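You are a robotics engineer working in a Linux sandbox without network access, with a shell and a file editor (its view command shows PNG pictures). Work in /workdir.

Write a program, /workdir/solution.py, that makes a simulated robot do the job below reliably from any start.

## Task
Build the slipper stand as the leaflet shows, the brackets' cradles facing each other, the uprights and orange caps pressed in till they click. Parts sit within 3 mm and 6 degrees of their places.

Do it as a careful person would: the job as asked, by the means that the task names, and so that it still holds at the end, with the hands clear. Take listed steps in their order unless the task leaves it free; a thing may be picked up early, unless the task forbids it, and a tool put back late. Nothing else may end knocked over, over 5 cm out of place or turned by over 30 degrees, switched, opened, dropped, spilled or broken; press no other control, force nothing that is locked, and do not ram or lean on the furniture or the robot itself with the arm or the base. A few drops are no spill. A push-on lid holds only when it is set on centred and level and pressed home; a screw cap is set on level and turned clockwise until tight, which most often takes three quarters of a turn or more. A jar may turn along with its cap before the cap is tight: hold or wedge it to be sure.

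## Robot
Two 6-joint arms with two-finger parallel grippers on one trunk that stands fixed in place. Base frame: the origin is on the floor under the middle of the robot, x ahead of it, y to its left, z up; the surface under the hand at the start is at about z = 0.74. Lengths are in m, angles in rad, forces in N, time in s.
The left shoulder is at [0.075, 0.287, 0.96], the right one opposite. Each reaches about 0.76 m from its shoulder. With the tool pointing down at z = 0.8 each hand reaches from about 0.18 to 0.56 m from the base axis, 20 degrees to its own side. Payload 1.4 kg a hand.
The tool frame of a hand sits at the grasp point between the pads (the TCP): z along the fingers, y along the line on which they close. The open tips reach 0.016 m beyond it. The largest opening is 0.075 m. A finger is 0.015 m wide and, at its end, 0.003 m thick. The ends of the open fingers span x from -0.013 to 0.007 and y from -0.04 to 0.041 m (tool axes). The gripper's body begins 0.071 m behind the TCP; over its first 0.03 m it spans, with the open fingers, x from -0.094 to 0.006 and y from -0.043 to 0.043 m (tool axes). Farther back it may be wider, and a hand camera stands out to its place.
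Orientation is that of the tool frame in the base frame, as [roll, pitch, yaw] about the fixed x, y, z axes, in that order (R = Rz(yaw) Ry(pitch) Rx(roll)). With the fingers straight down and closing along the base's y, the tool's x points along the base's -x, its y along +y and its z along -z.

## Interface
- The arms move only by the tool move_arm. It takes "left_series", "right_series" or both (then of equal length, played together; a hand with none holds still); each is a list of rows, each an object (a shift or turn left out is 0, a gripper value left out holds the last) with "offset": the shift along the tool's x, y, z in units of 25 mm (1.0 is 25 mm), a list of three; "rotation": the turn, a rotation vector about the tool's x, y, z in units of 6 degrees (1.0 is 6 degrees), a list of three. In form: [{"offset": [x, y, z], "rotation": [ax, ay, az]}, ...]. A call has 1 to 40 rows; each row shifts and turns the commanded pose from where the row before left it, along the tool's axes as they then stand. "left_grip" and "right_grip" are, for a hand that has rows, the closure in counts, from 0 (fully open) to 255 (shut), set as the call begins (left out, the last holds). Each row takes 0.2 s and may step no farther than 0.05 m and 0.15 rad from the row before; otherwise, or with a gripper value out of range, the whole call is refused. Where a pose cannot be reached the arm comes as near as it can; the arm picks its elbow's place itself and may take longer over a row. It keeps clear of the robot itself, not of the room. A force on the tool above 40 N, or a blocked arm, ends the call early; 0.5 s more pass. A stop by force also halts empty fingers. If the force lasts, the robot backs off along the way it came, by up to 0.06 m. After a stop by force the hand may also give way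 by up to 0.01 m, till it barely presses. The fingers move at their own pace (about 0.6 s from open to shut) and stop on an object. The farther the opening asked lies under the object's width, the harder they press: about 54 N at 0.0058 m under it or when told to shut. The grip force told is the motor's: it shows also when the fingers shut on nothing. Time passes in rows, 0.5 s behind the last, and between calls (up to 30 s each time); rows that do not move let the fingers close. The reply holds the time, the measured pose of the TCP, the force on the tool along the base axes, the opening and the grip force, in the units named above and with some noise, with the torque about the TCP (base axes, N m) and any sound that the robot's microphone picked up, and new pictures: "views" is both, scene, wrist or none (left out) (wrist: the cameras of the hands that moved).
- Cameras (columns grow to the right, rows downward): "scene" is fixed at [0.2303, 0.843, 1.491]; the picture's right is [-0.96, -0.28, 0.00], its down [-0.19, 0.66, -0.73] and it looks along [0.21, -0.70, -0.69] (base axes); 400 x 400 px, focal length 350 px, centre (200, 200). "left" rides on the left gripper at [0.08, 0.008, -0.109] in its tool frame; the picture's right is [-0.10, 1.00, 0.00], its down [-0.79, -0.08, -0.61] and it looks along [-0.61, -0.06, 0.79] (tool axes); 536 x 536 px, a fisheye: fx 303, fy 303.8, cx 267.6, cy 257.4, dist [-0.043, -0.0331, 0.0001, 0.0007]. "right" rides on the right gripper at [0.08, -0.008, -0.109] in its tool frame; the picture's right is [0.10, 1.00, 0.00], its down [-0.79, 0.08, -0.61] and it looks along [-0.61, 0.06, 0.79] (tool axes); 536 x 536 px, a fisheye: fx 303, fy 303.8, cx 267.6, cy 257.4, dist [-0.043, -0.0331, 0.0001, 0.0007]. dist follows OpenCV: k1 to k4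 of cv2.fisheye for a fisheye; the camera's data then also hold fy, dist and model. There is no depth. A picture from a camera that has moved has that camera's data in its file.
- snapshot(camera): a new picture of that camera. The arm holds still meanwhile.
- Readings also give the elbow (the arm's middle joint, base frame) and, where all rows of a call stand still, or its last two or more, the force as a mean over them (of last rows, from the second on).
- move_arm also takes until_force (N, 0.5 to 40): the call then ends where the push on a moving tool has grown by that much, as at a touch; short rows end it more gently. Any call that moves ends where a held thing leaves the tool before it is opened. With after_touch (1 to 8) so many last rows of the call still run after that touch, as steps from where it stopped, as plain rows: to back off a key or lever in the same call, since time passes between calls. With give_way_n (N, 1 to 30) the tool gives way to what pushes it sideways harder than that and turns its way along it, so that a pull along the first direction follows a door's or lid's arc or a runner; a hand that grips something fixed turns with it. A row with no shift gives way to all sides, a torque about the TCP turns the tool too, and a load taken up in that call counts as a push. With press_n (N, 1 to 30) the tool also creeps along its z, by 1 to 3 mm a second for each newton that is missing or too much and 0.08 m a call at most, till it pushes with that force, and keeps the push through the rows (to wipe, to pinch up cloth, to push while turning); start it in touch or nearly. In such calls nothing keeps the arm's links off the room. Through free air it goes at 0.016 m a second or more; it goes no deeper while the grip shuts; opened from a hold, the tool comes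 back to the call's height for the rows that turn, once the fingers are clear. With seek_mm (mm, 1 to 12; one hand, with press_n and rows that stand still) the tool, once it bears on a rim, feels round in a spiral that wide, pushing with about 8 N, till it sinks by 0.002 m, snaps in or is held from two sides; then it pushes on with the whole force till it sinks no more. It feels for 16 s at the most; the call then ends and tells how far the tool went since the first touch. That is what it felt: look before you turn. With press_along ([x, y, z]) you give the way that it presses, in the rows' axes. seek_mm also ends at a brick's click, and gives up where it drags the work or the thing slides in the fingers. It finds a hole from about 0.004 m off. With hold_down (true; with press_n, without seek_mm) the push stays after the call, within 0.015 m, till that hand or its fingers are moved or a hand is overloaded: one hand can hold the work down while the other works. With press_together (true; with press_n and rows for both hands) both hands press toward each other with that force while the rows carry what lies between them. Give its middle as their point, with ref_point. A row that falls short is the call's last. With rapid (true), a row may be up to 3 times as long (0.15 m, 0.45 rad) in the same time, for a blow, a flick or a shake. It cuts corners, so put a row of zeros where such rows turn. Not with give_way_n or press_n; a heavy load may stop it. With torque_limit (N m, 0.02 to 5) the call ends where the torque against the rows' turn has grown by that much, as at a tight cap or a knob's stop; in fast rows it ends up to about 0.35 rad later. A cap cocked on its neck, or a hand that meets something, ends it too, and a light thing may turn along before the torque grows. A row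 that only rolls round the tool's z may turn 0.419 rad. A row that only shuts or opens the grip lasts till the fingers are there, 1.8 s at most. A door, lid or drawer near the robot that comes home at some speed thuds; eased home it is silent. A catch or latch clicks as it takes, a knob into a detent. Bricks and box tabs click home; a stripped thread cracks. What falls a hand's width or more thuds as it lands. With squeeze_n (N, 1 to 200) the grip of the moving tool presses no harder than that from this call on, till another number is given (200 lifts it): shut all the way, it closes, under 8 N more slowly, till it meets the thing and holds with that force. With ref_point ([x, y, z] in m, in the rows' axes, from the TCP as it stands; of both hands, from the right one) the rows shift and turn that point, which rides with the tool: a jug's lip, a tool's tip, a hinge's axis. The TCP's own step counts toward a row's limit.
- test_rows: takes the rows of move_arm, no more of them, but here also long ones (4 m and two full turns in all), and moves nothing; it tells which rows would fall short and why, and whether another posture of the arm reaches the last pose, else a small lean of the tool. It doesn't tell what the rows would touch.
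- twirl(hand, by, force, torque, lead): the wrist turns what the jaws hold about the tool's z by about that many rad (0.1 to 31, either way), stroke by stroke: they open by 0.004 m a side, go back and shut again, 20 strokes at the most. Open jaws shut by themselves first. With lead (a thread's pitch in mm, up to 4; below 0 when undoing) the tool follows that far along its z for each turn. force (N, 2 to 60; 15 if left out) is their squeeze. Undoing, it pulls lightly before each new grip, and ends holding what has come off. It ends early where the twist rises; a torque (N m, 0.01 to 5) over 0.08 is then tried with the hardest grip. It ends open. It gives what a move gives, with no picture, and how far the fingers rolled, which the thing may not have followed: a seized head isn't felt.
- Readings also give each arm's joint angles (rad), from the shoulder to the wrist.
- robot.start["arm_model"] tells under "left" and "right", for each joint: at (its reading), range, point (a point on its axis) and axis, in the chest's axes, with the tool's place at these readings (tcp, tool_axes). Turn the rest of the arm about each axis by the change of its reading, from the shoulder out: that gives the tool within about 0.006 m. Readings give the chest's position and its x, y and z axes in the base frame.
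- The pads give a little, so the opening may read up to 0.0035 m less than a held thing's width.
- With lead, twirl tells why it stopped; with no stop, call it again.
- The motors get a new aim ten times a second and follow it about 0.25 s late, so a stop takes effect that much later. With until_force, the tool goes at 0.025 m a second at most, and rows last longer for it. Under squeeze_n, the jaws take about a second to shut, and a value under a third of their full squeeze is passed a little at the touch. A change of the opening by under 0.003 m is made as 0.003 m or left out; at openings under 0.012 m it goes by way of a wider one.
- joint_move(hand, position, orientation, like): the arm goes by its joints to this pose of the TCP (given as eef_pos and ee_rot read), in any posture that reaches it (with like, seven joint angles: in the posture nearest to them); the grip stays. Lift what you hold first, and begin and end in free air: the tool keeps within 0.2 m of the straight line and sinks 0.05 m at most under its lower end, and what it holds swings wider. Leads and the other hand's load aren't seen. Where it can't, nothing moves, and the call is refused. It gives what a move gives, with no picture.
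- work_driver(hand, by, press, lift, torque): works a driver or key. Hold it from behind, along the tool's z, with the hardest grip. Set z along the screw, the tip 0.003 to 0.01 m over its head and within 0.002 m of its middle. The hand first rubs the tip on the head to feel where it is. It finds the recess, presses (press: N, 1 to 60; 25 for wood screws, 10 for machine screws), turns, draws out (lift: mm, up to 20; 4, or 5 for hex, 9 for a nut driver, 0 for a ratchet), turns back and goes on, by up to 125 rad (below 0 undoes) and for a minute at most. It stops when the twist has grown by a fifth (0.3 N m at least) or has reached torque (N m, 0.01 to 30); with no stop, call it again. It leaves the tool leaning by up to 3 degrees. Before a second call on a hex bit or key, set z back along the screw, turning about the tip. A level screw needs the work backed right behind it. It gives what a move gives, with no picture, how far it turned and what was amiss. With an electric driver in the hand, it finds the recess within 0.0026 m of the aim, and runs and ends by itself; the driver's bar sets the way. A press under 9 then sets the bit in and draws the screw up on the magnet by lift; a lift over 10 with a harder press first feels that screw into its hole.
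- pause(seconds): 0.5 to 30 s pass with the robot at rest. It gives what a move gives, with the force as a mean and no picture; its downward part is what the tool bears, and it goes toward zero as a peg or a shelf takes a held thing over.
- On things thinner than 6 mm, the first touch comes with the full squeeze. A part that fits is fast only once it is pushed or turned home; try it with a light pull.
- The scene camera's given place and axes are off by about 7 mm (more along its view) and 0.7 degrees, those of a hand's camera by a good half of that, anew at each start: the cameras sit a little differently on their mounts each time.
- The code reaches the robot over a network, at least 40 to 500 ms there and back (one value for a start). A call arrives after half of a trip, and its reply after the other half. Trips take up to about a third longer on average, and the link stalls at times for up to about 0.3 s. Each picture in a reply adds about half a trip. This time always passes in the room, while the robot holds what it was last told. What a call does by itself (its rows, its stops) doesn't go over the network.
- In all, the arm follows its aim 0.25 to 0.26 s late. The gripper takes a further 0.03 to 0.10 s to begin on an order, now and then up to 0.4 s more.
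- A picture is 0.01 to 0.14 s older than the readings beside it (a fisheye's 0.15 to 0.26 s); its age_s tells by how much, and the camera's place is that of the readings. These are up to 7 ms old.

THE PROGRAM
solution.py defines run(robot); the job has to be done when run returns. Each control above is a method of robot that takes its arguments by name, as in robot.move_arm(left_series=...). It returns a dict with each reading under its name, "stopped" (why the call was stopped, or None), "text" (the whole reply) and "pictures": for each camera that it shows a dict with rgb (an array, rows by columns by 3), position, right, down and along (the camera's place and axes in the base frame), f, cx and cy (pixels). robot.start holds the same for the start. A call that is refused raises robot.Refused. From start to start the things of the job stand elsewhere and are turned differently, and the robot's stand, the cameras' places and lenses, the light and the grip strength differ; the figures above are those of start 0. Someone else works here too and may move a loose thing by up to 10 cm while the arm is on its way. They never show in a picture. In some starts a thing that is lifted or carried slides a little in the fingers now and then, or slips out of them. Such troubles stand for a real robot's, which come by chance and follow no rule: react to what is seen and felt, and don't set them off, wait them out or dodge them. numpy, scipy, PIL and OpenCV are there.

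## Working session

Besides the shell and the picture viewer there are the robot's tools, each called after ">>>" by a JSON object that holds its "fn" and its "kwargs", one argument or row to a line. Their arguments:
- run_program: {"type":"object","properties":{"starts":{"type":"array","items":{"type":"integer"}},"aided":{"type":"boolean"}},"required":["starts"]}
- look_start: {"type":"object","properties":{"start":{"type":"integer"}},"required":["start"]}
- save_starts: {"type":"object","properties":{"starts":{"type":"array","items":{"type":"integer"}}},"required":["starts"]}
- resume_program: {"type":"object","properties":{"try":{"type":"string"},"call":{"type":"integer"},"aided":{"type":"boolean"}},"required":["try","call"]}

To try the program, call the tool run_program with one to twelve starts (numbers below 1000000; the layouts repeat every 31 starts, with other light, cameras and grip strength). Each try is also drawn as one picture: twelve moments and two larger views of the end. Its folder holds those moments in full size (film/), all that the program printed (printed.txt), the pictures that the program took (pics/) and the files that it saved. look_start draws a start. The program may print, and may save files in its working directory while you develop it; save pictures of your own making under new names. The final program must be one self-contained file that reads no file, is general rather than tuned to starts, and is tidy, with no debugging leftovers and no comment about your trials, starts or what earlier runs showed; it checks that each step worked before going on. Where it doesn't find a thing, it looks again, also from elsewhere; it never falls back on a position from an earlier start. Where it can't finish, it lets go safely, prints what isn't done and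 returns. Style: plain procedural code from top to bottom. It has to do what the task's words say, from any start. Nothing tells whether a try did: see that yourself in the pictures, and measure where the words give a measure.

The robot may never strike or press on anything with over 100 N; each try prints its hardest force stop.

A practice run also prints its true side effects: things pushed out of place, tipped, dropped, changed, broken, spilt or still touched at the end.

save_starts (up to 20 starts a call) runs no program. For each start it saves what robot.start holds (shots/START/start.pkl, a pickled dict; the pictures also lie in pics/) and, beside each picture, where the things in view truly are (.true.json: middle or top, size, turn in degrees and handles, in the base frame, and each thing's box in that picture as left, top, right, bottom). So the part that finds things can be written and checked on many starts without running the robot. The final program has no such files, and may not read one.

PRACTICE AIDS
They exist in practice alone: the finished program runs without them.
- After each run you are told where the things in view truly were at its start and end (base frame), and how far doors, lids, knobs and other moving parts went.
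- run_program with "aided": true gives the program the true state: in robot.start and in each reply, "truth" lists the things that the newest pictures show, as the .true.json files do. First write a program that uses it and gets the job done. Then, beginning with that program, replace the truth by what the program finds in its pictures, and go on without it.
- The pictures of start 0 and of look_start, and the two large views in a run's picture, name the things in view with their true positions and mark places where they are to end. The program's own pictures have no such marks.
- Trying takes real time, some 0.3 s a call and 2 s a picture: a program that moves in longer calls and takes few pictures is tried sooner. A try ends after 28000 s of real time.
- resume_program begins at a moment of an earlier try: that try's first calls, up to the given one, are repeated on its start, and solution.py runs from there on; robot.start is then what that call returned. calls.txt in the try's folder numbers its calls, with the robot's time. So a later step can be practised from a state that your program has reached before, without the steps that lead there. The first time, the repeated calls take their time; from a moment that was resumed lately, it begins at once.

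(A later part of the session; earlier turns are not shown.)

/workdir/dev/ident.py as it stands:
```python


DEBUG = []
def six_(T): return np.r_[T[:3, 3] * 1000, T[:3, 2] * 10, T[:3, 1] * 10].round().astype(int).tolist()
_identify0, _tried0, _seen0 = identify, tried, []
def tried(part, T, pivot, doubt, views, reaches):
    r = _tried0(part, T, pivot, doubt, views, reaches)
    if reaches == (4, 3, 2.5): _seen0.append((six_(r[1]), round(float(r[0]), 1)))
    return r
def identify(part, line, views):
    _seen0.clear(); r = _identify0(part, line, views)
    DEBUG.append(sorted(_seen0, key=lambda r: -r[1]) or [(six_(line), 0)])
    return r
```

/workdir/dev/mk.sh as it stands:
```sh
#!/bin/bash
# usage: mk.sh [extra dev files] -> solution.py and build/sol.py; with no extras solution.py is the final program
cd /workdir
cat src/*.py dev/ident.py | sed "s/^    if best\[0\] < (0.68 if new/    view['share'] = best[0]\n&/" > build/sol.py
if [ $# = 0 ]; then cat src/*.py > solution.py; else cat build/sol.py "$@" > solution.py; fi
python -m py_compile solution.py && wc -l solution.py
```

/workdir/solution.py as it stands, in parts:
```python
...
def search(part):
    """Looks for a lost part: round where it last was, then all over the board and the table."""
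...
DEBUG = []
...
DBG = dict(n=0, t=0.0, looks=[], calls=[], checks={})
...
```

```bash
cd /workdir; cat src/6_plan.py
```

```text
# ---------------------------------------------------------------- room to move

def beads(a, b, radius, spacing):
    """Balls (x, y, z, radius) along a line."""
    points = np.linspace(a, b, int(np.ceil(norm(np.subtract(b, a)) / spacing)) + 1)
    return np.c_[points, np.broadcast_to(radius, len(points))]


def finger_balls():
    rows = []
    for z in (0.013, 0.008, 0.002, -0.005, -0.013, -0.023, -0.034, -0.046, -0.058):
        x0, x1, inner, outer = (np.interp(-z, -FINGER[:, 0], column) for column in FINGER.T[1:])
        thick, thin = (outer - inner) / 2, (min(outer, 0.006) - inner) / 2
        row = beads((x1 - thick, inner + thick, z), (x0 + thin, inner + thin, z), 0, 0.005 + 0.7 * thick)
        row[:, 3] = np.linspace(thick, thin, len(row)) * 1.15
        rows.append(row)
    return np.vstack(rows + [beads((-0.082, 0.011, -0.068), (-0.005, 0.011, -0.068), 0.014, 0.016)])


FINGER_BALLS = finger_balls()
LINK_BALLS = {2: beads((-0.06, 0, 0.08), (-0.06, 0, 0.245), 0.046, 0.04),
              3: np.array([(-0.058, 0, 0.074, 0.046)]),
              6: np.vstack([np.c_[grid(np.linspace(-0.08, -0.008, 5), np.linspace(-0.034, 0.034, 5), [-0.082]),
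                                  np.full(25, 0.02)],
                            beads((-0.044, 0, -0.115), (-0.044, 0, -0.19), 0.036, 0.025),
                            beads((-0.005, 0, -0.122), (0.06, 0, -0.12), 0.012, 0.014), [(0.088, 0, -0.119, 0.026)]])}
PART_BALLS = {'tube': beads(-0.0685 * Z, 0.0685 * Z, 0.007, 0.01),
              'rod': beads(-0.147 * Z, 0.147 * Z, 0.0065, 0.012),
              'cap': np.array([(0, 0, 0, 0.012), (0, 0, -0.011, 0.005)]),
              'bracket': np.vstack([beads((-0.095, 0, z), (0.095, 0, z), 0.013, 0.016) for z in (0.01, 0.028)])}
ROOM = [box((-1, 1), (-1, 1), (-0.1, TABLE_TOP), 0), box((-0.05, 0.5), (0.45, 0.9), (TABLE_TOP, 0.09), 0)]
TRUNK = [box((-0.18, 0.178), (-0.44, 0.44), (0.83, 0.9), 0), cylinder(0.05, 0.9, 1.6, 0),
         cylinder(0.065, 0.9, 1.0, 0, pose((0.065, 0.3, 0))), cylinder(0.065, 0.9, 1.0, 0, pose((0.065, -0.3, 0)))]


def moved_balls(T, balls):
    centres = carry(T, balls[:, :3])
    return np.concatenate([centres, np.broadcast_to(balls[:, 3:], centres.shape[:-1] + (1,))], -1)


def hand_balls(opening):
    one = FINGER_BALLS + (0, opening / 2, 0, 0)
    return np.vstack([one, one * (1, -1, 1, 1), LINK_BALLS[6]])


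def arm_balls(arm, q, opening, load=None):
    """Balls that fill the forearm, the hand and what it holds."""
    F, hand = true_frames(arm, q), hand_balls(opening)
    if load is not None:
        hand = np.vstack([hand, moved_balls(load['hold'], PART_BALLS[load['kind']])])
    return np.concatenate([moved_balls(F[6], hand)] + [moved_balls(F[k], LINK_BALLS[k]) for k in (2, 3)], -2)


def obstacles(arm, but=None):
    """What is in an arm's way. A part that has gone out of sight may still be where it was."""
    parts = [(SHAPES[p['kind']], T) for p in PARTS for T in (p['pose'], p['ghost'])
             if T is not None and p['arm'] is None and p is not but]
    return [(BOARD[:1] + BOARD[2:] + ROOM, np.eye(4)), (TRUNK, base_of(arm))] + parts


def clearance(balls, bodies, horizon=0.02):
    """For each set of balls, its least gap to the bodies and a measure of how hemmed in it is."""
    flat = balls.reshape(-1, 4).astype(np.float32)
    low, high = (np.ascontiguousarray((flat[:, :3] + side * (flat[:, 3:] + horizon)).T) for side in (-1, 1))
    least, crowding = np.full(balls[..., 0, 0].size, horizon), np.zeros(balls[..., 0, 0].size)
    for shape, T in bodies:
        for s in (s for s in shape if s['stuff'] != HOLE):
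            corners = carry(T, s['corners']).astype(np.float32)
            a, b = corners.min(0), corners.max(0)
            near = np.flatnonzero((low[2] < b[2]) & (low[1] < b[1]) & (high[1] > a[1]))
            near = near[(low[0, near] < b[0]) & (high[0, near] > a[0]) & (high[2, near] > a[2])]
            if len(near):
                planes = (s['planes'] @ inv(T)).astype(np.float32)
                gap = np.full(len(least), horizon, np.float32)
                np.minimum.at(gap, near // balls.shape[-2],
                              (planes[:, :3] @ flat[near, :3].T + planes[:, 3:]).max(0) - flat[near, 3])
                least = np.minimum(least, gap)
                crowding += np.exp(-np.maximum(gap, 0) / 0.004) - np.exp(-horizon / 0.004)
    return least.reshape(balls.shape[:-2]), crowding.reshape(balls.shape[:-2])


def wrist_reach(q):
    """How far out from the base's axis the wrist is."""
    return np.sin(np.cumsum(q[..., 1:4], -1) - (0, 0.24, 0)) @ (0.264, 0.252, 0.074)


def strain(arm, q):
    """How awkward joint angles are; infinite out of range, with a straight elbow or the wrist over the base."""
    low, high = np.maximum(arm['limits'][:, 0], (-1.7, -0.9, 0.42, -9, -1.3, -9)), arm['limits'][:, 1]
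    room = np.minimum(q - low, np.minimum(high, (1.7, 9, 2.85, 9, 1.3, 9)) - q)
    cost = 2 * np.exp(-np.maximum(room, 0) / 0.12).sum(-1) + 0.4 * q[..., 4] ** 2 + 0.15 * q[..., 5] ** 2
    cost = cost + np.exp((0.08 - wrist_reach(q)) / 0.03) + 6 * np.exp((0.42 - q[..., 2]) / 0.15)
    return np.where((room.min(-1) > 0.07) & (wrist_reach(q) > 0.08), cost, np.inf)


def route(arm, goal, opening):
    """Rows of joint angles that lead to the goal with room to spare, or None."""
    start, bodies = arm['q'], obstacles(arm)
    lifts = np.array([(0, -1, 0, 0, 0, 0), (0, 0, -1, 1, 0, 0), (0, -1, 0.6, 0.4, 0, 0), (0, 0, 0, -1, 0, 0)])
    best = (-np.inf, None)
    for size in (0.08, 0.16, 0.25, 0.35, 0.45, 0.55, 0.65, 0.75):
        vias = np.array([start, goal]) + size * (RANDOM.random((14, 2, 4)) * (1, 1, 1, 0.5) @ lifts
                                                 + RANDOM.normal(0, 0.15, (14, 2, 6)))
        vias[::2] += RANDOM.uniform(0, 0.4, (7, 2, 1)) * np.array([goal - start, start - goal])
        vias = np.clip(vias, arm['limits'][:, 0] + 0.08, arm['limits'][:, 1] - 0.08)
        vias[..., 2] = np.maximum(vias[..., 2], 0.45)
        paths = []
        for corners in [[start, goal]] * (best[1] is None) + [[start, *via, goal] for via in vias]:
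            counts = (np.abs(np.diff(corners, axis=0)) * (12, 11, 10, 7, 6, 6)).sum(1) * 1.5
            paths.append(np.vstack([start, eased(corners, counts)]))
        paths.sort(key=len)
        balls = arm_balls(arm, np.vstack(paths), opening, arm['held'])
        cuts = np.cumsum([len(p) for p in paths])[:-1]
        for path, gap, tips in zip(paths, np.split(clearance(balls, bodies, 0.03)[0], cuts),
                                   np.split(balls[:, 0, :3], cuts)):
            wanted = np.min([gap[end] - 0.002 + 0.2 * norm(tips - tips[end], axis=1) for end in (0, -1)], 0)
            spare = (gap - np.minimum(wanted, 0.025)).min()
            reach = wrist_reach(path)
            if spare > best[0] and gap.min() > min(0.003, gap[0] - 0.001) and reach.min() > min(0.06, reach[0] - 0.005):
                best = (spare, np.vstack([path[2:-1:2], path[-1:]]))
            if best[0] >= 0:
                return best[1]
    return best[1]


def travel(arm, goal, opening=None):
    """Takes the tool to a pose, round whatever is in the way. The other arm gets out of the way first."""
    for other in ARMS.values():
        if other is not arm and not other['parked']:
            park(other)
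    path = route(arm, joints_for(arm, goal), max(arm['width'], opening or 0))
    return path is not None and follow(arm, path, opening)


def park(arm):
    side = 1 if arm['hand'] == 'left' else -1
    path = route(arm, np.array([side * 0.45, -0.3, 1.75, 1.2, 0, 0]), arm['width'])
    arm['parked'] = path is not None and follow(arm, path)


def aimed(yaw, pitch):
    """The tool's turn for fingers that point down, tilted forward by pitch, the camera on the near side."""
    return spin(Z, yaw) @ spin(Y, np.pi - pitch)


def viewpoint(arm, point, distance, variety, side):
    """The cost and pose of the tool with which its camera best sees a point, if it can from that side of it.
    The cost has a random share of up to variety."""
    turns, sight = aimed(*(grid(np.arange(-120, 121, 10), np.arange(-30, 61, 10)) * DEG).T), unit(Z - 0.25 * X)
    tools = pose(point) @ turns @ pose(-arm['mount'][:3, 3] - distance * sight)
    q = joints_for(arm, tools)
    cost = strain(arm, q) + 6 + (tools[:, :3, :3] @ sight) @ (6 * Z + 3.5 * side) + variety * RANDOM.random(len(q))
    cost[clearance(arm_balls(arm, q, arm['width'], arm['held']), obstacles(arm), 0.03)[0] < 0.02] = np.inf
    return cost.min(), tools[cost.argmin()]


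# ---------------------------------------------------------------- grasps

def round_grasps(places, depth, slants=np.arange(-180, 180, 10) * DEG):
    """Grasps of a round part by the place on its axis and the slant (first index) and the side (second)."""
    holds = grid(places, slants)
    return pose(holds[:, None, :1] * Z) @ aimed(np.arange(0, 360, 10) * DEG, holds[:, 1:]) @ pose(-depth * Z)


def bar_grasps(places, depth):
    """Grasps of a tube or a rod: deep in the fingers, or, where it lies on the ground, with their very tips."""
    slants = np.r_[-130:-40:10, 50:140:10] * DEG
    depths = TOE[2] - (0.004 - 0.006 * np.abs(np.cos(slants))) / np.abs(np.sin(slants))
    low = [round_grasps(places, d, [s]) for d, s in zip(depths, slants)]
    return np.concatenate([round_grasps(places, depth)] + low)


def cap_grasps():
    """Across the head, or from end to end."""
    ends = [pose(-0.003 * Z) @ spin(Z, np.arange(0, 360, 10) * DEG) @ spin(X, roll) @ pose(-depth * Z)
            for roll in (-np.pi / 2, np.pi / 2) for depth in (0.007, 0.011)]
    return np.concatenate([round_grasps([0.0035, -0.003], 0.01), ends])


def bracket_grasps():
    """Across the width or the height from any side, and, to roll it, by a cradle or a sleeve."""
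    x, slant, side = grid(np.linspace(-0.05, 0.05, 5), np.arange(-60, 61, 10) * DEG, (0, np.pi)).T
    grasps = [pose(np.outer(x, X) + place) @ spin(X, roll * DEG) @ aimed(side, slant) @ pose(-depth * Z)
              for place, roll, depth in (((0, -0.002, 0.014), 0, 0.005), ((0, -0.002, 0.008), 180, 0.005),
                                         ((0, 0, 0.0175), -90, 0.008), ((0, 0, 0.0175), 90, 0.008))]
    for xs, y, z in ((CRADLES[1:3], -0.0075, 0.029), ((-HALF_DEPTH, HALF_DEPTH), 0, 0.04)):
        x, slant, side = grid(xs, np.arange(-130, 131, 10) * DEG, (-np.pi / 2, np.pi / 2)).T
        grasps += [pose(np.outer(x, X) + (0, y, z)) @ aimed(side, slant) @ pose(-0.011 * Z)]
    return np.concatenate(grasps)[:, None]


GRASPS = {'tube': bar_grasps(np.linspace(-0.06, 0.06, 9), 0.003),
          'rod': bar_grasps(np.linspace(-0.1, -0.04, 4), 0.004),
          'cap': cap_grasps(),
          'bracket': bracket_grasps()}


def thickness(kind, hold):
    """A part's width between the fingers; hold is its pose in the tool's frame."""
    if kind == 'bracket':
        return hold[..., 1, :3] ** 2 @ (0.022, 0.0215, 0.027)
    return {'tube': 0.013, 'rod': 0.012, 'cap': 0.0236}[kind]


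def raised(T, height):
    return pose(height * Z) @ T


def backed(T, distance):
    """A tool pose drawn back, between straight up and along the fingers."""
    return pose(distance * unit(Z - T[..., :3, 2])) @ T


def grasp_costs(arm, part, seat, grasps):
    """For each way of holding it, the cost of the best grasp of the part in a seat, and that grasp.
    Where the arm has failed before, the costs are higher and the choice varies."""
    kind, T = part['kind'], seat_pose(seat)
    tools, cost = T @ grasps, np.full(grasps.shape[:2], np.inf)
    tip = carry(inv(grasps[:, 0]), [TIPS[kind]])
    in_sight = unit(carry(inv(arm['mount']), tip))[..., 2] > np.cos((47 if seat['depth'] else 75) * DEG)
    good = in_sight & (tools[..., 2, 2] < 0.2)
    if kind == 'bracket' and seat['depth']:
        good &= np.abs(grasps[..., 2, 1]) + np.abs(grasps[..., 0, 1]) < 0.5
    if good.any():
        up = tools[good][:, 2, :3]
        cost[good] = (1.5 * (1 + up[:, 2]) ** 2 + 2 * np.exp(4 * up @ arm['mount'][:3, 2])
                      + strain(arm, joints_for(arm, tools[good])))
    if kind in ('tube', 'rod'):
        cost += 2 * (norm(grasps[..., :2, 3], axis=-1) > 0.006)
    if kind == 'rod' and seat['depth']:
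        cost += 6 * tools[..., 2, 1] ** 2
    failures = sum(norm(place - T[:3, 3]) < 0.012 for place in arm['failures'])
    cost += 12 * norm(tip, axis=-1) + failures * RANDOM.uniform(3, 7, cost.shape)
    opening = np.min(thickness(kind, inv(grasps))) + 0.016
    bodies = obstacles(arm, part) + [(SHAPES[kind], T)]
    for way, weight in ((raised(tools, 0.04), 0), (backed(tools, 0.05), 1), (tools, 2),
                        (backed(tools, 0.022), 1)):
        good = np.isfinite(cost)
        if good.any():
            q = joints_for(arm, way[good])
            cost[good] += 0.2 * strain(arm, q)
            if weight:
                gap, crowding = clearance(arm_balls(arm, q, opening), bodies)
                cost[good] += np.where(gap > 0.0012, weight * crowding, np.inf)
    return cost.min(1), grasps[np.arange(len(grasps)), cost.argmin(1)]


# ---------------------------------------------------------------- seats

# An upside-down bracket is set down at this slant, from which it falls on its back.
TOPPLING = pose(0.0375 * Z, -135 * DEG * X)
SHOVE = 0.045
SPOTS = RANDOM.uniform((-0.15, -0.42, -np.pi), (0.1, 0.2, np.pi), (3, 3000, 3))


def new_seat(T, depth=0, rides=False):
    """A place for a part, which goes in by depth from above. One that rides is given in the bottom's frame."""
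    return dict(pose=T, depth=depth, rides=rides, final=False)


def seat_pose(seat):
    return PARTS[0]['pose'] @ seat['pose'] if seat['rides'] else seat['pose']


def final_seats(kind):
    """The places of a kind of part in the stand, in the order of work: left before right, far before near."""
    corners = grid([HALF_WIDTH, -HALF_WIDTH], [HALF_DEPTH, -HALF_DEPTH])[:, ::-1]
    places = {'tube': [pose((x, y, SOCKET_TOP - DEPTHS['tube'] + 0.075)) for x, y in corners],
              'bracket': [pose((0, -HALF_WIDTH, BRACKET_Z), np.pi * Z), pose((0, HALF_WIDTH, BRACKET_Z))],
              'rod': [pose((x, 0, BRACKET_Z + 0.0213), X * np.pi / 2) for x in CRADLES],
              'cap': [pose((x, y, BRACKET_Z + 0.0452)) for x, y in corners]}
    return [new_seat(T, DEPTHS[kind], True) for T in places[kind]]


def sits_in(part, seat, height):
    """Whether a part is in a seat, with both its ends less than height above their places."""
    if part['pose'] is None or part['arm'] is not None:
        return False
    ends, places = (carry(T, ENDS[part['kind']]) for T in (part['pose'], seat_pose(seat)))
    ways = [ends, ends[::-1]] if part['kind'] == 'rod' else [ends]
    return any((np.abs(way - places) < (0.008, 0.008, height)).all() for way in ways)


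def is_in_the_way(part, seat):
    balls = moved_balls(part['pose'], PART_BALLS[part['kind']])
    return clearance(balls[None], [(SHAPES[part['kind']], seat_pose(seat))])[0][0] < 0.012


def half_way_seats(part):
    """Free seats in which a part can be left, to be taken anew or by the other hand."""
    kind = part['kind']
    seats = [] if kind == 'rod' else final_seats(kind)
    if kind == 'bracket':
        seats += [new_seat(s['pose'] @ spin(Z, np.pi), s['depth'], True) for s in seats]
    others = [p['pose'][:3, 3] for p in PARTS if p is not part and p['pose'] is not None]
    seats = [s for s in seats if norm(others - seat_pose(s)[:3, 3], axis=1).min() > 0.02]
    as_it_lies = max(RESTS[kind], key=lambda rest: rest[2, :3] @ place_of(part)[2, :3])
    rests = {'tube': [], 'rod': [], 'bracket': RESTS[kind][:1], 'cap': RESTS[kind][:2]}[kind]
    if kind != 'tube' or as_it_lies[2, 2] < 0.5:
        rests = rests + [as_it_lies]
    if kind == 'bracket' and as_it_lies[2, 2] < -0.5:
        rests = [TOPPLING, as_it_lies]
    for rest, spots in zip(rests, SPOTS):
        places = pose(spots * (1, 1, 0), spots * Z) @ rest
        balls = moved_balls(places, PART_BALLS[kind])
        bodies = obstacles(ARMS['left'], part)[1:] + [(BOARD[2:], np.eye(4))]
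        gap = clearance(np.concatenate([balls, balls + (0, 0, 0.02, 0)], 1), bodies)[0]
        free = (np.abs(balls[..., :2]) < (0.16, 0.43)).all((1, 2)) & (gap > (0.018 if kind == 'cap' else 0.01))
        for stop in part['stops']:
            free &= norm(places[:, :3, 3] - stop, axis=1) > 0.005
        seats += [new_seat(T) for T in places[free][:40 if kind == 'cap' else 70]]
    return seats


def next_move(part, goal, half_way):
    """The first of the moves that take a part to its goal most easily, straight or by the half-way seats."""
    turns = [np.eye(4), spin(X, np.pi)] if part['kind'] == 'rod' else [np.eye(4)]
    seats = [new_seat(part['pose'] @ turn) for turn in turns]
    seats += [dict(goal, pose=goal['pose'] @ turn, final=True) for turn in turns] + half_way
    table = [[grasp_costs(arm, part, seat, GRASPS[part['kind']]) for arm in ARMS.values()] for seat in seats]
    costs = np.array([[cost for cost, _ in row] for row in table], np.float32).reshape(len(seats), -1)
    steps = np.array([(row + costs).min(1) for row in costs]) + [5 + 100 * seat['depth'] for seat in seats]
    rest = np.array([0 if seat['final'] else 20 if seat['pose'][2, 2] == TOPPLING[2, 2] else np.inf for seat in seats])
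    for _ in range(4):
        rest[2 * len(turns):] = np.minimum(rest, (steps + rest).min(1))[2 * len(turns):]
    total = (steps + rest)[:len(turns)]
    a, b = np.unravel_index(total.argmin(), total.shape)
    hand, hold = divmod((costs[a] + costs[b]).argmin(), len(GRASPS[part['kind']]))
    grasp, there = table[a][hand][1][hold], table[b][hand][1][hold]
    return dict(cost=total.min(), part=part, arm=list(ARMS.values())[hand], grasp=turns[a] @ grasp,
                seat=dict(seats[b], pose=seats[b]['pose'] @ there @ inv(turns[a] @ grasp)))


def suited(arm, seat):
    """The cost of setting the held part into a seat, and the seat turned to suit the hand."""
    part = arm['held']
    turns = spin(Z, np.arange(0, 1 if part['kind'] == 'bracket' else 360, 5) * DEG)
    cost, grasp = grasp_costs(arm, part, seat, (turns @ inv(part['hold']))[None])
    return cost[0], dict(seat, pose=seat['pose'] @ grasp[0] @ part['hold'])


def best_move(parts, goal):
    """The next move towards filling a seat with one of the parts; its cost is infinite if there is none."""
    moves = sorted((next_move(part, goal, []) for part in parts), key=lambda move: move['cost'])
    best = moves[0]
    for move in sorted(moves, key=lambda move: -move['part']['pose'][2, 2]):
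        if best['cost'] > (22 if move is moves[0] else 30):
            best = min(best, next_move(move['part'], goal, half_way_seats(move['part'])), key=lambda m: m['cost'])
    return best


def best_shove(part):
    """The cost, the arm, the tool's first pose and the way of the shove that takes a part farthest into the open."""
    balls, bodies = moved_balls(part['pose'], PART_BALLS[part['kind']]), obstacles(ARMS['left'], part)
    yaw, pitch, heading = RANDOM.uniform((-2.1, -0.4, -np.pi), (2.1, 1.4, np.pi), (5000, 3)).T
    ways, met = spin(Z, heading)[:, :3, 0], RANDOM.choice(balls[balls[:, 2] < balls[:, 2].min() + 0.008], len(yaw))
    tools = pose(met[:, :3] - ways * (met[:, 3:] + 0.011) - 0.15 * met[:, 3:] * Z) @ aimed(yaw, pitch) @ pose(-TOE)
    costs = np.tile(2 * pitch ** 2 + RANDOM.random(len(yaw)), (len(ARMS), 1))
    for share in (0.2, 0.4, 0.7):
        moved = balls + np.pad(share * SHOVE * ways, ((0, 0), (0, 1)))[:, None]
        costs += 10 * (clearance(moved * (1, 1, 1, 0.6), bodies)[0] < 0)
    costs += 6 * clearance(moved + (0, 0, 0.004, 0.004), bodies)[1]
    out = (np.abs(moved[..., :2].mean(1)) / (0.18, 0.52)).max(1)
    costs += np.where(out < 1, 8 * out ** 2, np.inf)
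    for arm, cost in zip(ARMS.values(), costs):
        for way, but in ((tools, None), (raised(tools, 0.04), None), (pose(SHOVE / 2 * ways) @ tools, part),
                         (pose(SHOVE * ways) @ tools, part)):
            q = joints_for(arm, way)
            cost += strain(arm, q) / 2
            good = np.isfinite(cost)
            cost[good] += np.where(clearance(arm_balls(arm, q[good], 0), obstacles(arm, but))[0] > 0.0015, 0, np.inf)
    hand, best = np.unravel_index(costs.argmin(), costs.shape)
    return costs.min(), list(ARMS.values())[hand], tools[best], SHOVE * ways[best]
```

```bash
cd /workdir; for d in runs/026_*; do echo "$d lost=$(grep -c ' LOST ' $d/log.txt) putF=$(grep -c 'PUT False' $d/log.txt) pickF=$(grep -c 'PICK False' $d/log.txt) ph=$(grep -c PRESS_HOME $d/log.txt) shove=$(grep -c SHOVE $d/log.txt) resync=$(grep -c RESYNC $d/log.txt)"; done; cat runs/026_*/log.txt | grep ' TEXT ' | sed 's/^\[[^]]*\] //; s/[0-9.-]\+/N/g' | cut -c1-150 | sort | uniq -c | sort -rn | head -20; ls runs/026_start1030; head -5 runs/026_start1030/calls.txt | cut -c1-250; grep -v -E 'move_arm|snapshot' runs/026_start1030/calls.txt | head -5 | cut -c1-200; df -h /workdir | tail -1
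```

```text
runs/026_start1030 lost=0 putF=0 pickF=2 ph=0 shove=0 resync=0
runs/026_start1032 lost=0 putF=0 pickF=0 ph=4 shove=0 resync=25
runs/026_start1033 lost=1 putF=0 pickF=1 ph=2 shove=0 resync=0
runs/026_start1034 lost=0 putF=0 pickF=2 ph=2 shove=0 resync=0
runs/026_start1035 lost=0 putF=0 pickF=0 ph=1 shove=0 resync=0
runs/026_start1036 lost=0 putF=0 pickF=0 ph=1 shove=0 resync=0
runs/026_start1037 lost=0 putF=0 pickF=0 ph=4 shove=0 resync=0
runs/026_start1038 lost=0 putF=0 pickF=0 ph=0 shove=0 resync=0
runs/026_start1039 lost=1 putF=0 pickF=1 ph=1 shove=0 resync=0
runs/026_start1040 lost=0 putF=0 pickF=0 ph=1 shove=0 resync=0
runs/026_start1041 lost=0 putF=0 pickF=0 ph=4 shove=0 resync=0
runs/026_start1042 lost=0 putF=0 pickF=0 ph=1 shove=0 resync=0
     95 TEXT move_arm heard: snap
      7 TEXT move_arm stopped in row N (right hand): the arm was blocked; the commanded pose is now the measured one
      1 TEXT move_arm left hand out of reach, approached as far as the arm can: row N (row N: the arm would meet the robot's body; short by N m and N rad)
      1 TEXT move_arm heard: snap / stopped in row N (right hand): the arm was blocked; the commanded pose is now the measured one
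calls.txt
dbg.pkl
film
film.png
log.txt
pics
printed.txt
solution.py
1 4.5 s move_arm
2 8.3 s move_arm
3 8.4 s snapshot
4 16.9 s move_arm
5 17.1 s snapshot
/dev/vda        252G  5.3G   76G   7% /
```

```bash
cd /workdir; grep -n -B12 -A3 'RESYNC' runs/026_start1032/log.txt | cut -c1-210 | head -120
```

```text
72-[90 205s] CHECKPOINT move2
73-[92 221s]   travel right True 16s miss [2.  2.6 1.8] q [ 15   7 124   6  17  19] w 0.03
74-[93 221s] look right True 0.93 jump [-1.1  1.8 -3. ] stand [-0.1  0.1 -0. ] | tube4 93/93 [-0.1 -0.  -1.7 -0.1 -0.1 -0. ]
75-[95 223s] look right True 0.92 jump [ 0.7 -1.   0.3] stand [-0.1  0.1 -0. ] | tube4 117/117 [ 0.   0.2  2.5 -0.1 -0.  -0. ]
76-[97 226s]   settle [ 0.3 -2.4 -3.6  0.2  0.3 -0.1] -> [ 0.9 -0.3  0.1  0.4 -0.1  0.1] n 1 None
77-[100 228s]   settle [ 3.  -0.7 -5.6  0.4 -0.1  0.1] -> [-0.6 -0.4  0.8 -0.4  0.   0.3] n 3 None
78-[102 230s] look right True 0.91 jump [ 0.1  0.5 -0.9] stand [-0.1  0.1 -0. ] | tube4 46/46 [ 0.1  0.5 -0.  -0.2  0.   0. ]
79-[103 233s] PICK True w 0.0118
80-[104 233s] look right True 0.94 jump [-0.4  0.4 -0.4] stand [-0.   0.1  0. ] | tube4 61/64 [-0.4 -0.  -0.3  0.  -0.  -0. ]
81-[106 243s]   travel right True 10s miss [-0.4 -0.7 -7. ] q [69 53 48 32  1 -2] w 0.0118
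82-[107 243s] look right True 0.90 jump [ 4.2 -5.2 -9. ] stand [ 0.6 -1.4  0.1] | tube4 40/46 [ 0.2  0.   0.2 -0.   0.   0. ]
83-[108 245s] TEXT move_arm stopped in row 5 (right hand): the arm was blocked; the commanded pose is now the measured one
84:[108 245s] RESYNC right [  8. -43.  22. -38. -18.  13.]
85-[110 246s] look right True 0.90 jump [-0.1 -0.4 -0.5] stand [ 0.1 -0.1  0. ] | tube4 39/42 [-0.3  0.1 -0.3  0.  -0.  -0. ]
86-[111 248s] TEXT move_arm stopped in row 1 (right hand): the arm was blocked; the commanded pose is now the measured one
87:[111 248s] RESYNC right [  1. -33.  -0. -31.  21.   0.]
88-[113 250s] TEXT move_arm stopped in row 1 (right hand): the arm was blocked; the commanded pose is now the measured one
89:[113 250s] RESYNC right [  0. -32.  -3. -24.   0. -15.]
90-[115 252s] TEXT move_arm stopped in row 1 (right hand): the arm was blocked; the commanded pose is now the measured one
91:[115 252s] RESYNC right [  1. -33.   0. -27.   0. -17.]
92-[117 254s] TEXT move_arm stopped in row 1 (right hand): the arm was blocked; the commanded pose is now the measured one
93:[117 254s] RESYNC right [ -1. -33.   0. -18.  -1.  -0.]
94-[118 255s]   settle [ 2.9  3.9  6.3  1.2 -0.5  0.2] -> [ 0.4 -0.4  4.6  0.3 -0.1  0.3] n 8 None
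95-[131 266s]   lower (1.0 -0.5 -22.7) (-1.2 0.6 -22.8) (0.9 -0.6 -22.4) (-0.7 0.0 -22.6) (0.2 -0.5 -22.7) (1.1 0.4 -18.5) (0.6 0.5 -18.7) (-0.9 0.7 -17.7) (0.6 -0.2 -15.6) (-0.2 -0.3 -14.2) (-0.9 0.6 -3.1) (-1
96-[132 268s] TEXT move_arm stopped in row 2 (right hand): the arm was blocked; the commanded pose is now the measured one
97:[132 268s] RESYNC right [-0. 60. 45. 72.  3.  1.]
98-[133 269s]   push 5! moved [-0.4  0.7  0.4  0.  -0.1  0.1] F [-0.8 -1.   2. ] w 0.0118
99-[133 269s] PRESS None
100-[134 271s] TEXT move_arm heard: snap / stopped in row 4 (right hand): the arm was blocked; the commanded pose is now the measured one
101:[134 271s] RESYNC right [  1. 121.  69. 174.   4.  -0.]
102-[135 272s]   push 13! moved [-0.2  0.3 -1.   0.1 -0.  -0.1] F [-0.3 -0.9  0.6] w 0.0118
103-[135 272s] PRESS None
104-[136 273s]   push 0 moved [ 0.7 -0.2  0.1  0.   0.  -0.1] F [0.7 1.9 0.9] w 0.0118
105-[136 273s] PUT True
106-[138 277s] TEXT move_arm stopped in row 8 (right hand): the arm was blocked; the commanded pose is now the measured one
107:[138 277s] RESYNC right [ -3. -45. -12.  19.  -4.  -9.]
108-[140 278s] look right True 0.92 jump [-0.9 -0.2 -0.7] stand [ 0.3 -0.  -0.1] | tube4 72/80 [ 0.4 -0.  -1.4  0.1 -0.1 -0.1]
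109-[140 278s] MOVED tube4 clicked fresh
110-[140 278s] PLAN tube3 right cost 11.1 grasp [   0   -1  -12  -93 -133  -16] to [ 126 -150  101    0    0    0] final cpu 1
--
152-[204 375s] PRESS None
153-[205 376s]   push 13 moved [ 0.2 -0.2 -0.5 -0.  -0.  -0.1] F [ 0.3 -0.3 14.7] w 0.0118
154-[206 377s]   push 16 moved [ 0.6  0.2 -0.4  0.1 -0.2 -0. ] F [-1.5 -1.4 18.7] w 0.0118
155-[207 378s] TEXT move_arm heard: snap
156-[207 378s]   push 19 moved [-0.4  0.8 -1.2 -0.1 -0.   0.2] F [-1.9 -2.6 21.7] w 0.0118
157-[207 378s] PRESS None
158-[208 379s]   push 0 moved [-0.3 -4.4  2.1 -0.7  0.5 -0.2] F [-3.3 -5.5 -1. ] w 0.0118
159-[208 379s] PUT True
160-[211 383s] look right True 0.93 jump [-0.7  1.  -0.5] stand [ 0.  0. -0.] | tube5 14/14 [ 0.   0.2  0.3 -0.1  0.  -0. ]
161-[211 383s] MOVED tube5 clicked fresh
162-[213 394s]   travel right True 11s miss [-5.8 -2.1  0.5] q [ 24  32  71  68 -18  93] w 0.0311
163-[214 394s] look right True 0.97 jump [-0.6 -0.1  1.2] stand [-0.2 -0.1 -0. ]
164:[215 402s] RESYNC left [  7. -21.  21. -27. -18. -19.]
165-[217 408s]   travel left True 15s miss [-0.6 -1.1  0.4] q [ 12  15  96  72  19 -89] w 0.03
166-[218 408s] look left True 1.00 jump [0.9 0.2 0.2] stand [0.  0.1 0. ]
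167-[218 408s] SURVEY tube True tube2 4/5 tube3 23/23 tube4 0/0 tube5 32/35 tube2 28/29 tube3 0/0 tube4 33/33 tube5 0/0
168-[218 408s] CHECKPOINT bracket
169-[218 408s] PLAN bracket10 right cost 12.9 grasp [   1   -2   19 -179    0   16] to [  30 -150  156    0    0 -180] final cpu 0
170:[219 414s] RESYNC right [ -4. -28.  30. -28.  22. -14.]
171-[221 422s]   travel right True 14s miss [4.8 1.5 1.3] q [ 17  28  91  53 -19 -83] w 0.0311
172-[222 422s] look right True 0.78 jump [-0.7  0.5  1.7] stand [-0.1  0.1 -0. ]
173-[223 432s]   travel right True 10s miss [2.2 2.2 0.6] q [ 24  10 115  49  12  92] w 0.0311
--
195-[253 474s] look right True 0.89 jump [ 0.5 -0.2  0.8] stand [0. 0. 0.] | bracket10 221/250 [-0.1 -0.  -0.   0.  -0.4  0.2]
196-[253 474s] PUT True
197-[256 478s] look right True 0.86 jump [ 0.1 -0.4  0.2] stand [ 0.1 -0.  -0. ] | bracket10 292/322 [-0.1  0.3  1.3  0.1  0.3 -0.1]
198-[256 478s] MOVED bracket10  fresh
199-[256 478s] PLAN bracket11 left cost 16.2 grasp [-27  -2  19   0 160   0] to [ 30 150 156   0   0   0] final cpu 0
200-[257 484s]   travel right True 6s miss [ 1.2 -3.5  1.2] q [22 34 88 57 -6 50] w 0.0303
201-[258 484s] look right True 0.78 jump [-0.2 -2.2  0.3] stand [-0.5 -1.7 -0.2]
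202-[259 489s]   travel right True 5s miss [2.7 0.3 0.9] q [  2  41  90  48 -28  80] w 0.0303
203-[260 489s] look right True 0.80 jump [-0.1  2.8  0.9] stand [0.1 1.8 0.3]
204-[260 489s] INSPECT bracket11 [([35, -215, 2, 0, 0, 10, 0, 10, 0], 77.7), ([34, -220, 39, 0, 0, -10, 0, -10, 0], 16.0), ([34, -217, 39, 0, 0, -10, 0, 10, 0], -14.2)] 
205-[260 489s] PLAN bracket11 left cost 14.4 grasp [-27  -2  19   0 160   0] to [ 29 150 156   0   0   0] final cpu 0
206-[260 489s] CHECKPOINT move7
207:[261 500s] RESYNC left [ 10. -20.  22. -29. -22.  21.]
208-[264 514s]   travel left True 26s miss [-1.6  1.1 -1.2] q [-54  58  54  58 -17 -54] w 0.0381
209-[265 514s] look left True 0.73 jump [-0.4  0.  -0.3] stand [-0.   0.2 -0. ] | bracket11 235/272 [-1.   0.7 -0.3 -0.2  0.5 -0.2]
210-[267 517s] look left True 0.74 jump [ 0.3  0.2 -0.5] stand [-0.   0.2 -0. ] | bracket11 254/303 [-0.2 -0.  -0.3 -0.2  0.   0. ]
--
314-[423 755s] PUT True
315-[425 761s]   laid [-0.3 -1.1 -2.6  0.8  0.4 -0.1] F [-2.7  2.5 -1.2]
316-[426 762s]   push 0 moved [ 0.1 -0.  -0.3  0.1  0.1 -0. ] F [-0.8 -0.7 -0.9] w 0.0104
317-[429 766s] look left True 0.89 jump [ 0.2 -0.5  0.5] stand [ 0.   0.1 -0. ] | rod6 124/131 [-0.4  0.1  0.   0.  -0.  -0. ]
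318-[429 766s] MOVED rod6  fresh
319-[431 777s]   travel left True 11s miss [ 0.7 -5.2  2. ] q [ 21   7  95  80  29 -90] w 0.0303
320-[432 777s] look left True 0.88 jump [ 0.1 -0.2 -0.3] stand [ 0.1  0.2 -0. ]
321-[433 785s]   travel left True 8s miss [-2.6 -3.6 -1.1] q [-46  15  72  67 -13 -24] w 0.0303
322-[434 785s] look left True 0.93 jump [-0.3  1.1 -0.6] stand [ 0.1 -0.4  0. ]
323-[434 785s] SURVEY rod True rod6 61/63 rod7 30/30 rod8 86/86 rod9 89/91 rod6 122/124 rod7 103/104 rod8 100/101 rod9 128/131
324-[434 785s] CHECKPOINT cap
325-[434 785s] PLAN cap12 left cost 9.0 grasp [ -3   4  12  76 132 -20] to [120 152 201   0   0  61] final cpu 0
326:[435 793s] RESYNC right [-13. -21.  20.  18.  18. -17.]
327-[437 801s]   travel right True 16s miss [2.3 0.9 1.7] q [ 13  11 128  32  11  71] w 0.0303
328-[438 801s] look right True 0.75 jump [1.2 0.2 0.4] stand [0. 0. 0.]
329-[439 809s]   travel right True 8s miss [3.1 2.2 3.5] q [ 29   5 136  27  -7 -52] w 0.0303
330-[440 809s] look right True 0.70 jump [0.5 0.1 0.3] stand [-0.1 -0.  -0. ]
331-[440 809s] INSPECT cap12 [([-50, -330, 16, 0, 0, 10, 3, 9, 0], 29.2), ([-50, -330, 16, -8, -2, 6, 3, -10, 0], 4.0), ([-49, -329, 14, -7, -5, 6, 6, -8, 0], -0.7)] 
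332-[440 809s] PLAN cap12 left cost 9.0 grasp [ -4   3  12  52 142 -14] to [120 152 201   0   0  41] final cpu 0
333-[440 809s] CHECKPOINT move14
334:[441 820s] RESYNC left [  9. -14.  10.  24.  20.  13.]
335-[444 833s]   travel left True 24s miss [-0.9  3.1 -7.5] q [-64  56  58  38  -3  -5] w 0.0396
336-[445 833s] look left True 0.82 jump [ 0.4  1.8 -2.6] stand [ 0.  0. -0.] | cap12 29/29 [-0.3  0.1 -0.  -0.  -0.  -0. ]
337-[447 835s] look left True 0.80 jump [ 0.3  0.4 -0.5] stand [ 0.  0. -0.] | cap12 31/32 [-0.1  0.3 -0.1  0.  -0.  -0.1]
--
347-[467 863s]   lower (-0.3 0.5 -15.3) (-0.4 0.0 -13.6) (0.2 0.0 -10.9) (0.2 -0.0 -6.1) (0.2 -0.1 -1.7) (-0.2 -0.2 -1.8) (-0.4 -0.4 -1.6) end [-0.4 -0.4 -1.6 -0.5 -1.7  0.7] F [-3.9 -0.4  5.2]
348-[468 864s]   push 5 moved [ 0.7  0.5  0.5  0.1 -0.2 -0.1] F [-0.4 -0.5  8. ] w 0.0218
349-[469 865s]   push 9 moved [-0.1 -0.3  0.   0.1 -0.  -0. ] F [ 1.1 -0.3 11.4] w 0.0218
350-[469 865s] PRESS None
351-[470 866s] TEXT move_arm heard: snap
352-[470 866s]   push 13 moved [-1.4  0.5 -1.2  0.   0.4  0. ] F [-0.8  0.5 15.1] w 0.0218
353-[470 866s] PRESS None
354-[471 868s]   push 0 moved [ 0.7 -1.2 -1.2 -0.1 -0.  -0.1] F [-1.5 -0.2  1.5] w 0.0218
355-[471 868s] PUT True
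356-[474 871s] look left True 0.87 jump [-0.4  0.4  0.4] stand [ 0.1 -0.1 -0. ] | cap12 17/20 [ 0.2 -0.1  0.1  0.  -0.  -0. ]
357-[474 871s] MOVED cap12 clicked fresh
358-[474 871s] PLAN cap14 left cost 11.1 grasp [ -6   3  11  36 136 -13] to [-70 150 201   0   0  41] final cpu 0
359:[475 877s] RESYNC right [-16. -22. -20.  18.  16.  13.]
360-[477 885s]   travel right True 14s miss [ 1.3 -0.3  1. ] q [ 24  27 105  37  -8 -67] w 0.0303
361-[478 885s] look right True 0.71 jump [-0.2 -0.2  0.3] stand [0.1 0.  0. ]
```

```bash
cd /workdir; for s in 1033 1039; do echo == $s; grep -B9 -A6 ' LOST ' runs/026_start$s/log.txt | cut -c1-220; done
```

```text
== 1033
[569 1118s]   push 16 moved [-2.2  0.8 -3.5 -0.3  0.3  0.3] F [ 0.8  0.6 19.1] w 0.0
[569 1118s] PRESS None
[570 1119s]   push 0 moved [ 3.2 -1.9  3.2  0.4 -0.4 -0.6] F [-4.4 -2.   1.2] w 0.0
[571 1121s] PRESS_HOME None
[571 1121s] PLAN cap12 right cost 8.5 grasp [ -3   0  13   0 160   0] to [ -70 -149  201    0    0   39] final cpu 0
[572 1128s]   travel right True 7s miss [-0.2 -0.2 -4. ] q [ 15  19 116  39   7  68] w 0.03
[573 1128s] look right True 0.78 jump [0.2 0.1 0.2] stand [0. 0. 0.]
[574 1136s]   travel right True 8s miss [ 3.1  0.3 -2.6] q [ 28  18 117  42 -12 -79] w 0.03
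[575 1136s] look right True 0.77 jump [0.4 0.4 0.6] stand [-0.  -0.2  0. ]
[575 1136s] LOST cap12
[575 1136s] PICK_OUT 2 cpu 1 cap12 [-15, -305, 12, 7, 7, 0, -7, 7, 0];
[575 1136s] INSPECT cap12 [([-15, -305, 12, 7, 7, 0, -7, 7, 0], 28.1), ([-15, -305, 12, 3, 7, 6, -9, 4, 0], 4.6), ([-15, -305, 12, 4, 7, 6, -9, 4, 0], 2.0)] 
[575 1136s] PLAN cap12 left cost 16.2 grasp [ -9   2   2 151 -13  87] to [ -70 -149  201    0    0   29] final cpu 0
[576 1144s]   travel right True 9s miss [ 3.4 -0.3  0.6] q [14 40 92 56 -4 17] w 0.03
[577 1144s] look right True 0.68 jump [1.5 0.9 0.2] stand [-0. -0. -0.]
[578 1151s]   travel right True 7s miss [ 1.4  0.1 -0.5] q [ 21  54  72  68 -15  43] w 0.03
== 1039
[537 1076s]   push 0 moved [ 1.8 -2.1  1.1  0.  -0.2 -0.3] F [0.9 0.8 2.2] w 0.0222
[537 1076s] PUT True
[540 1079s] look right True 0.89 jump [-0.3 -0.2 -0.6] stand [0.3 0.2 0.1] | cap14 20/23 [ 0.4  0.1 -0.2 -0.   0.   0.1]
[540 1079s] MOVED cap14 clicked fresh
[540 1079s] PLAN cap15 right cost 8.5 grasp [ -2   0  13 -15 169   1] to [ -65 -148  201    0    0   30] final cpu 0
[541 1087s]   travel right True 8s miss [-4.7  0.4 -2.2] q [ 12   7 131  36  -9 -76] w 0.0302
[542 1087s] look right True 0.62 jump [-0.3 -1.1  0.4] stand [ 0.4 -0.5  0.1]
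[543 1099s]   travel right True 12s miss [0.6 0.6 1.6] q [  0  13 125  37  21  81] w 0.0302
[544 1099s] look right True 0.76 jump [0.3 0.8 0. ] stand [0. 0. 0.]
[544 1099s] LOST cap15
[544 1099s] PICK_OUT 2 cpu 1 cap15 [-33, -335, 11, 5, 8, 0, -8, 5, 0];
[544 1099s] INSPECT cap15 [([-33, -335, 11, 5, 8, 0, -8, 5, 0], 20.5), ([-33, -335, 11, 5, 8, 0, -8, 5, 0], 20.1)] 
[544 1099s] PLAN cap15 right cost 16.5 grasp [ -9   0   7   0 110   0] to [ -64 -149  201    0    0   60] final cpu 0
[545 1106s]   travel right True 7s miss [-3.3  0.7 -3.7] q [ -3  34 102  51  -1  19] w 0.0302
[546 1106s] look right True 0.76 jump [ 2.1  0.8 -0.4] stand [-0.   0.1 -0. ]
[547 1111s]   travel right True 5s miss [-1.5  0.8 -2.6] q [24 41 91 56 -1 16] w 0.0302
```

```bash
cd /workdir; dev/mk.sh; python - <<'E'
import ast,collections,re
src=open('/workdir/solution.py').read(); t=ast.parse(src)
loads=collections.Counter(n.id for n in ast.walk(t) if isinstance(n,ast.Name) and isinstance(n.ctx,ast.Load))
for n in t.body:
    names=[n.name] if isinstance(n,ast.FunctionDef) else [x.id for x in ast.walk(n) if isinstance(x,ast.Name) and isinstance(x.ctx,ast.Store)] if isinstance(n,ast.Assign) else [a.asname or a.name for a in n.names] if isinstance(n,(ast.Import,ast.ImportFrom)) else []
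    for k in names:
        if not loads[k]: print('unused global',k)
    if isinstance(n,ast.FunctionDef):
        st={x.id for x in ast.walk(n) if isinstance(x,ast.Name) and isinstance(x.ctx,ast.Store)}|{a.arg for f in ast.walk(n) if isinstance(f,ast.FunctionDef) for a in f.args.args}
        ld={x.id for x in ast.walk(n) if isinstance(x,ast.Name) and isinstance(x.ctx,ast.Load)}
        if st-ld-{'_'}: print('unused local',n.name,st-ld-{'_'})
keys=collections.Counter(re.findall(r"\['(\w+)'\]",src))
kw={k.arg for n in ast.walk(t) if isinstance(n,ast.Call) and (getattr(n.func,'id','')=='dict' or getattr(n.func,'attr','')=='update') for k in n.keywords}
print('keys never read',[k for k in kw if not keys[k]])
print([ (i+1,l) for i,l in enumerate(src.splitlines()) if re.search(r'open\(|pickle|truth|print\(|DEBUG|DBG|trial|start \d',l)])
E
awk 'length>120' solution.py; grep -n "^# -----" -B3 solution.py | head -50
```

```text
1873 solution.py
keys never read []
[(433, "    errors holds how the truth differs from the readings: the base's pose, the joints' zeros, the"), (1868, "        print(f'Not done: {len(take_stock(kind))} of the {kind}s are not in their places.')"), (1871, "        print(f'Not sure: one {kind} is in its place, but may not have clicked.')"), (1873, "        print('The stand is built.')")]
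18-RANDOM = np.random.default_rng(0)
19-
20-
21:# ---------------------------------------------------------------- poses
--
59-    return np.stack(np.meshgrid(*ranges, indexing='ij'), -1).reshape(-1, len(ranges))
60-
61-
62:# ---------------------------------------------------------------- shapes
--
181-    ('cap', Y, [(0.0153, 0), (0.012, 90), (0.0098, 180), (0.0128, 54)]))}
182-
183-
184:# ---------------------------------------------------------------- sight
--
407-    return ((a * b * weight).sum(1) / np.sqrt((a * a * weight).sum(1) * (b * b * weight).sum(1) + 25)).mean(1)
408-
409-
410:# ---------------------------------------------------------------- arms
--
667-        nudge(arm, miss, point, slack)
668-
669-
670:# ---------------------------------------------------------------- looking
--
889-    if view['sure'] and arm['held'] is not None:
890-        follow_slip(arm['held'], view)
891-    return view
892:# ---------------------------------------------------------------- room to move
--
1045-    return cost.min(), tools[cost.argmin()]
1046-
1047-
1048:# ---------------------------------------------------------------- grasps
--
1136-    return cost.min(1), grasps[np.arange(len(grasps)), cost.argmin(1)]
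1137-
1138-
1139:# ---------------------------------------------------------------- seats
--
1264-    return costs.min(), list(ARMS.values())[hand], tools[best], SHOVE * ways[best]
1265-
1266-
1267:# ---------------------------------------------------------------- searching
--
1499-        pick_out(views)
1500-
1501-
1502:# ---------------------------------------------------------------- handling
--
```

```bash
cd /workdir; printf '\n\n' | cat - src/6_plan.py > /tmp/6 && mv /tmp/6 src/6_plan.py; dev/mk.sh; sed -n 888,897p solution.py; md5sum solution.py; cp solution.py build/final_a.py
```

```text
1875 solution.py
        view.update(sure=True, stand=True)
    if view['sure'] and arm['held'] is not None:
        follow_slip(arm['held'], view)
    return view


# ---------------------------------------------------------------- room to move

def beads(a, b, radius, spacing):
    """Balls (x, y, z, radius) along a line."""
91c16df8398612c8db8763c8a9705e4d  solution.py
```

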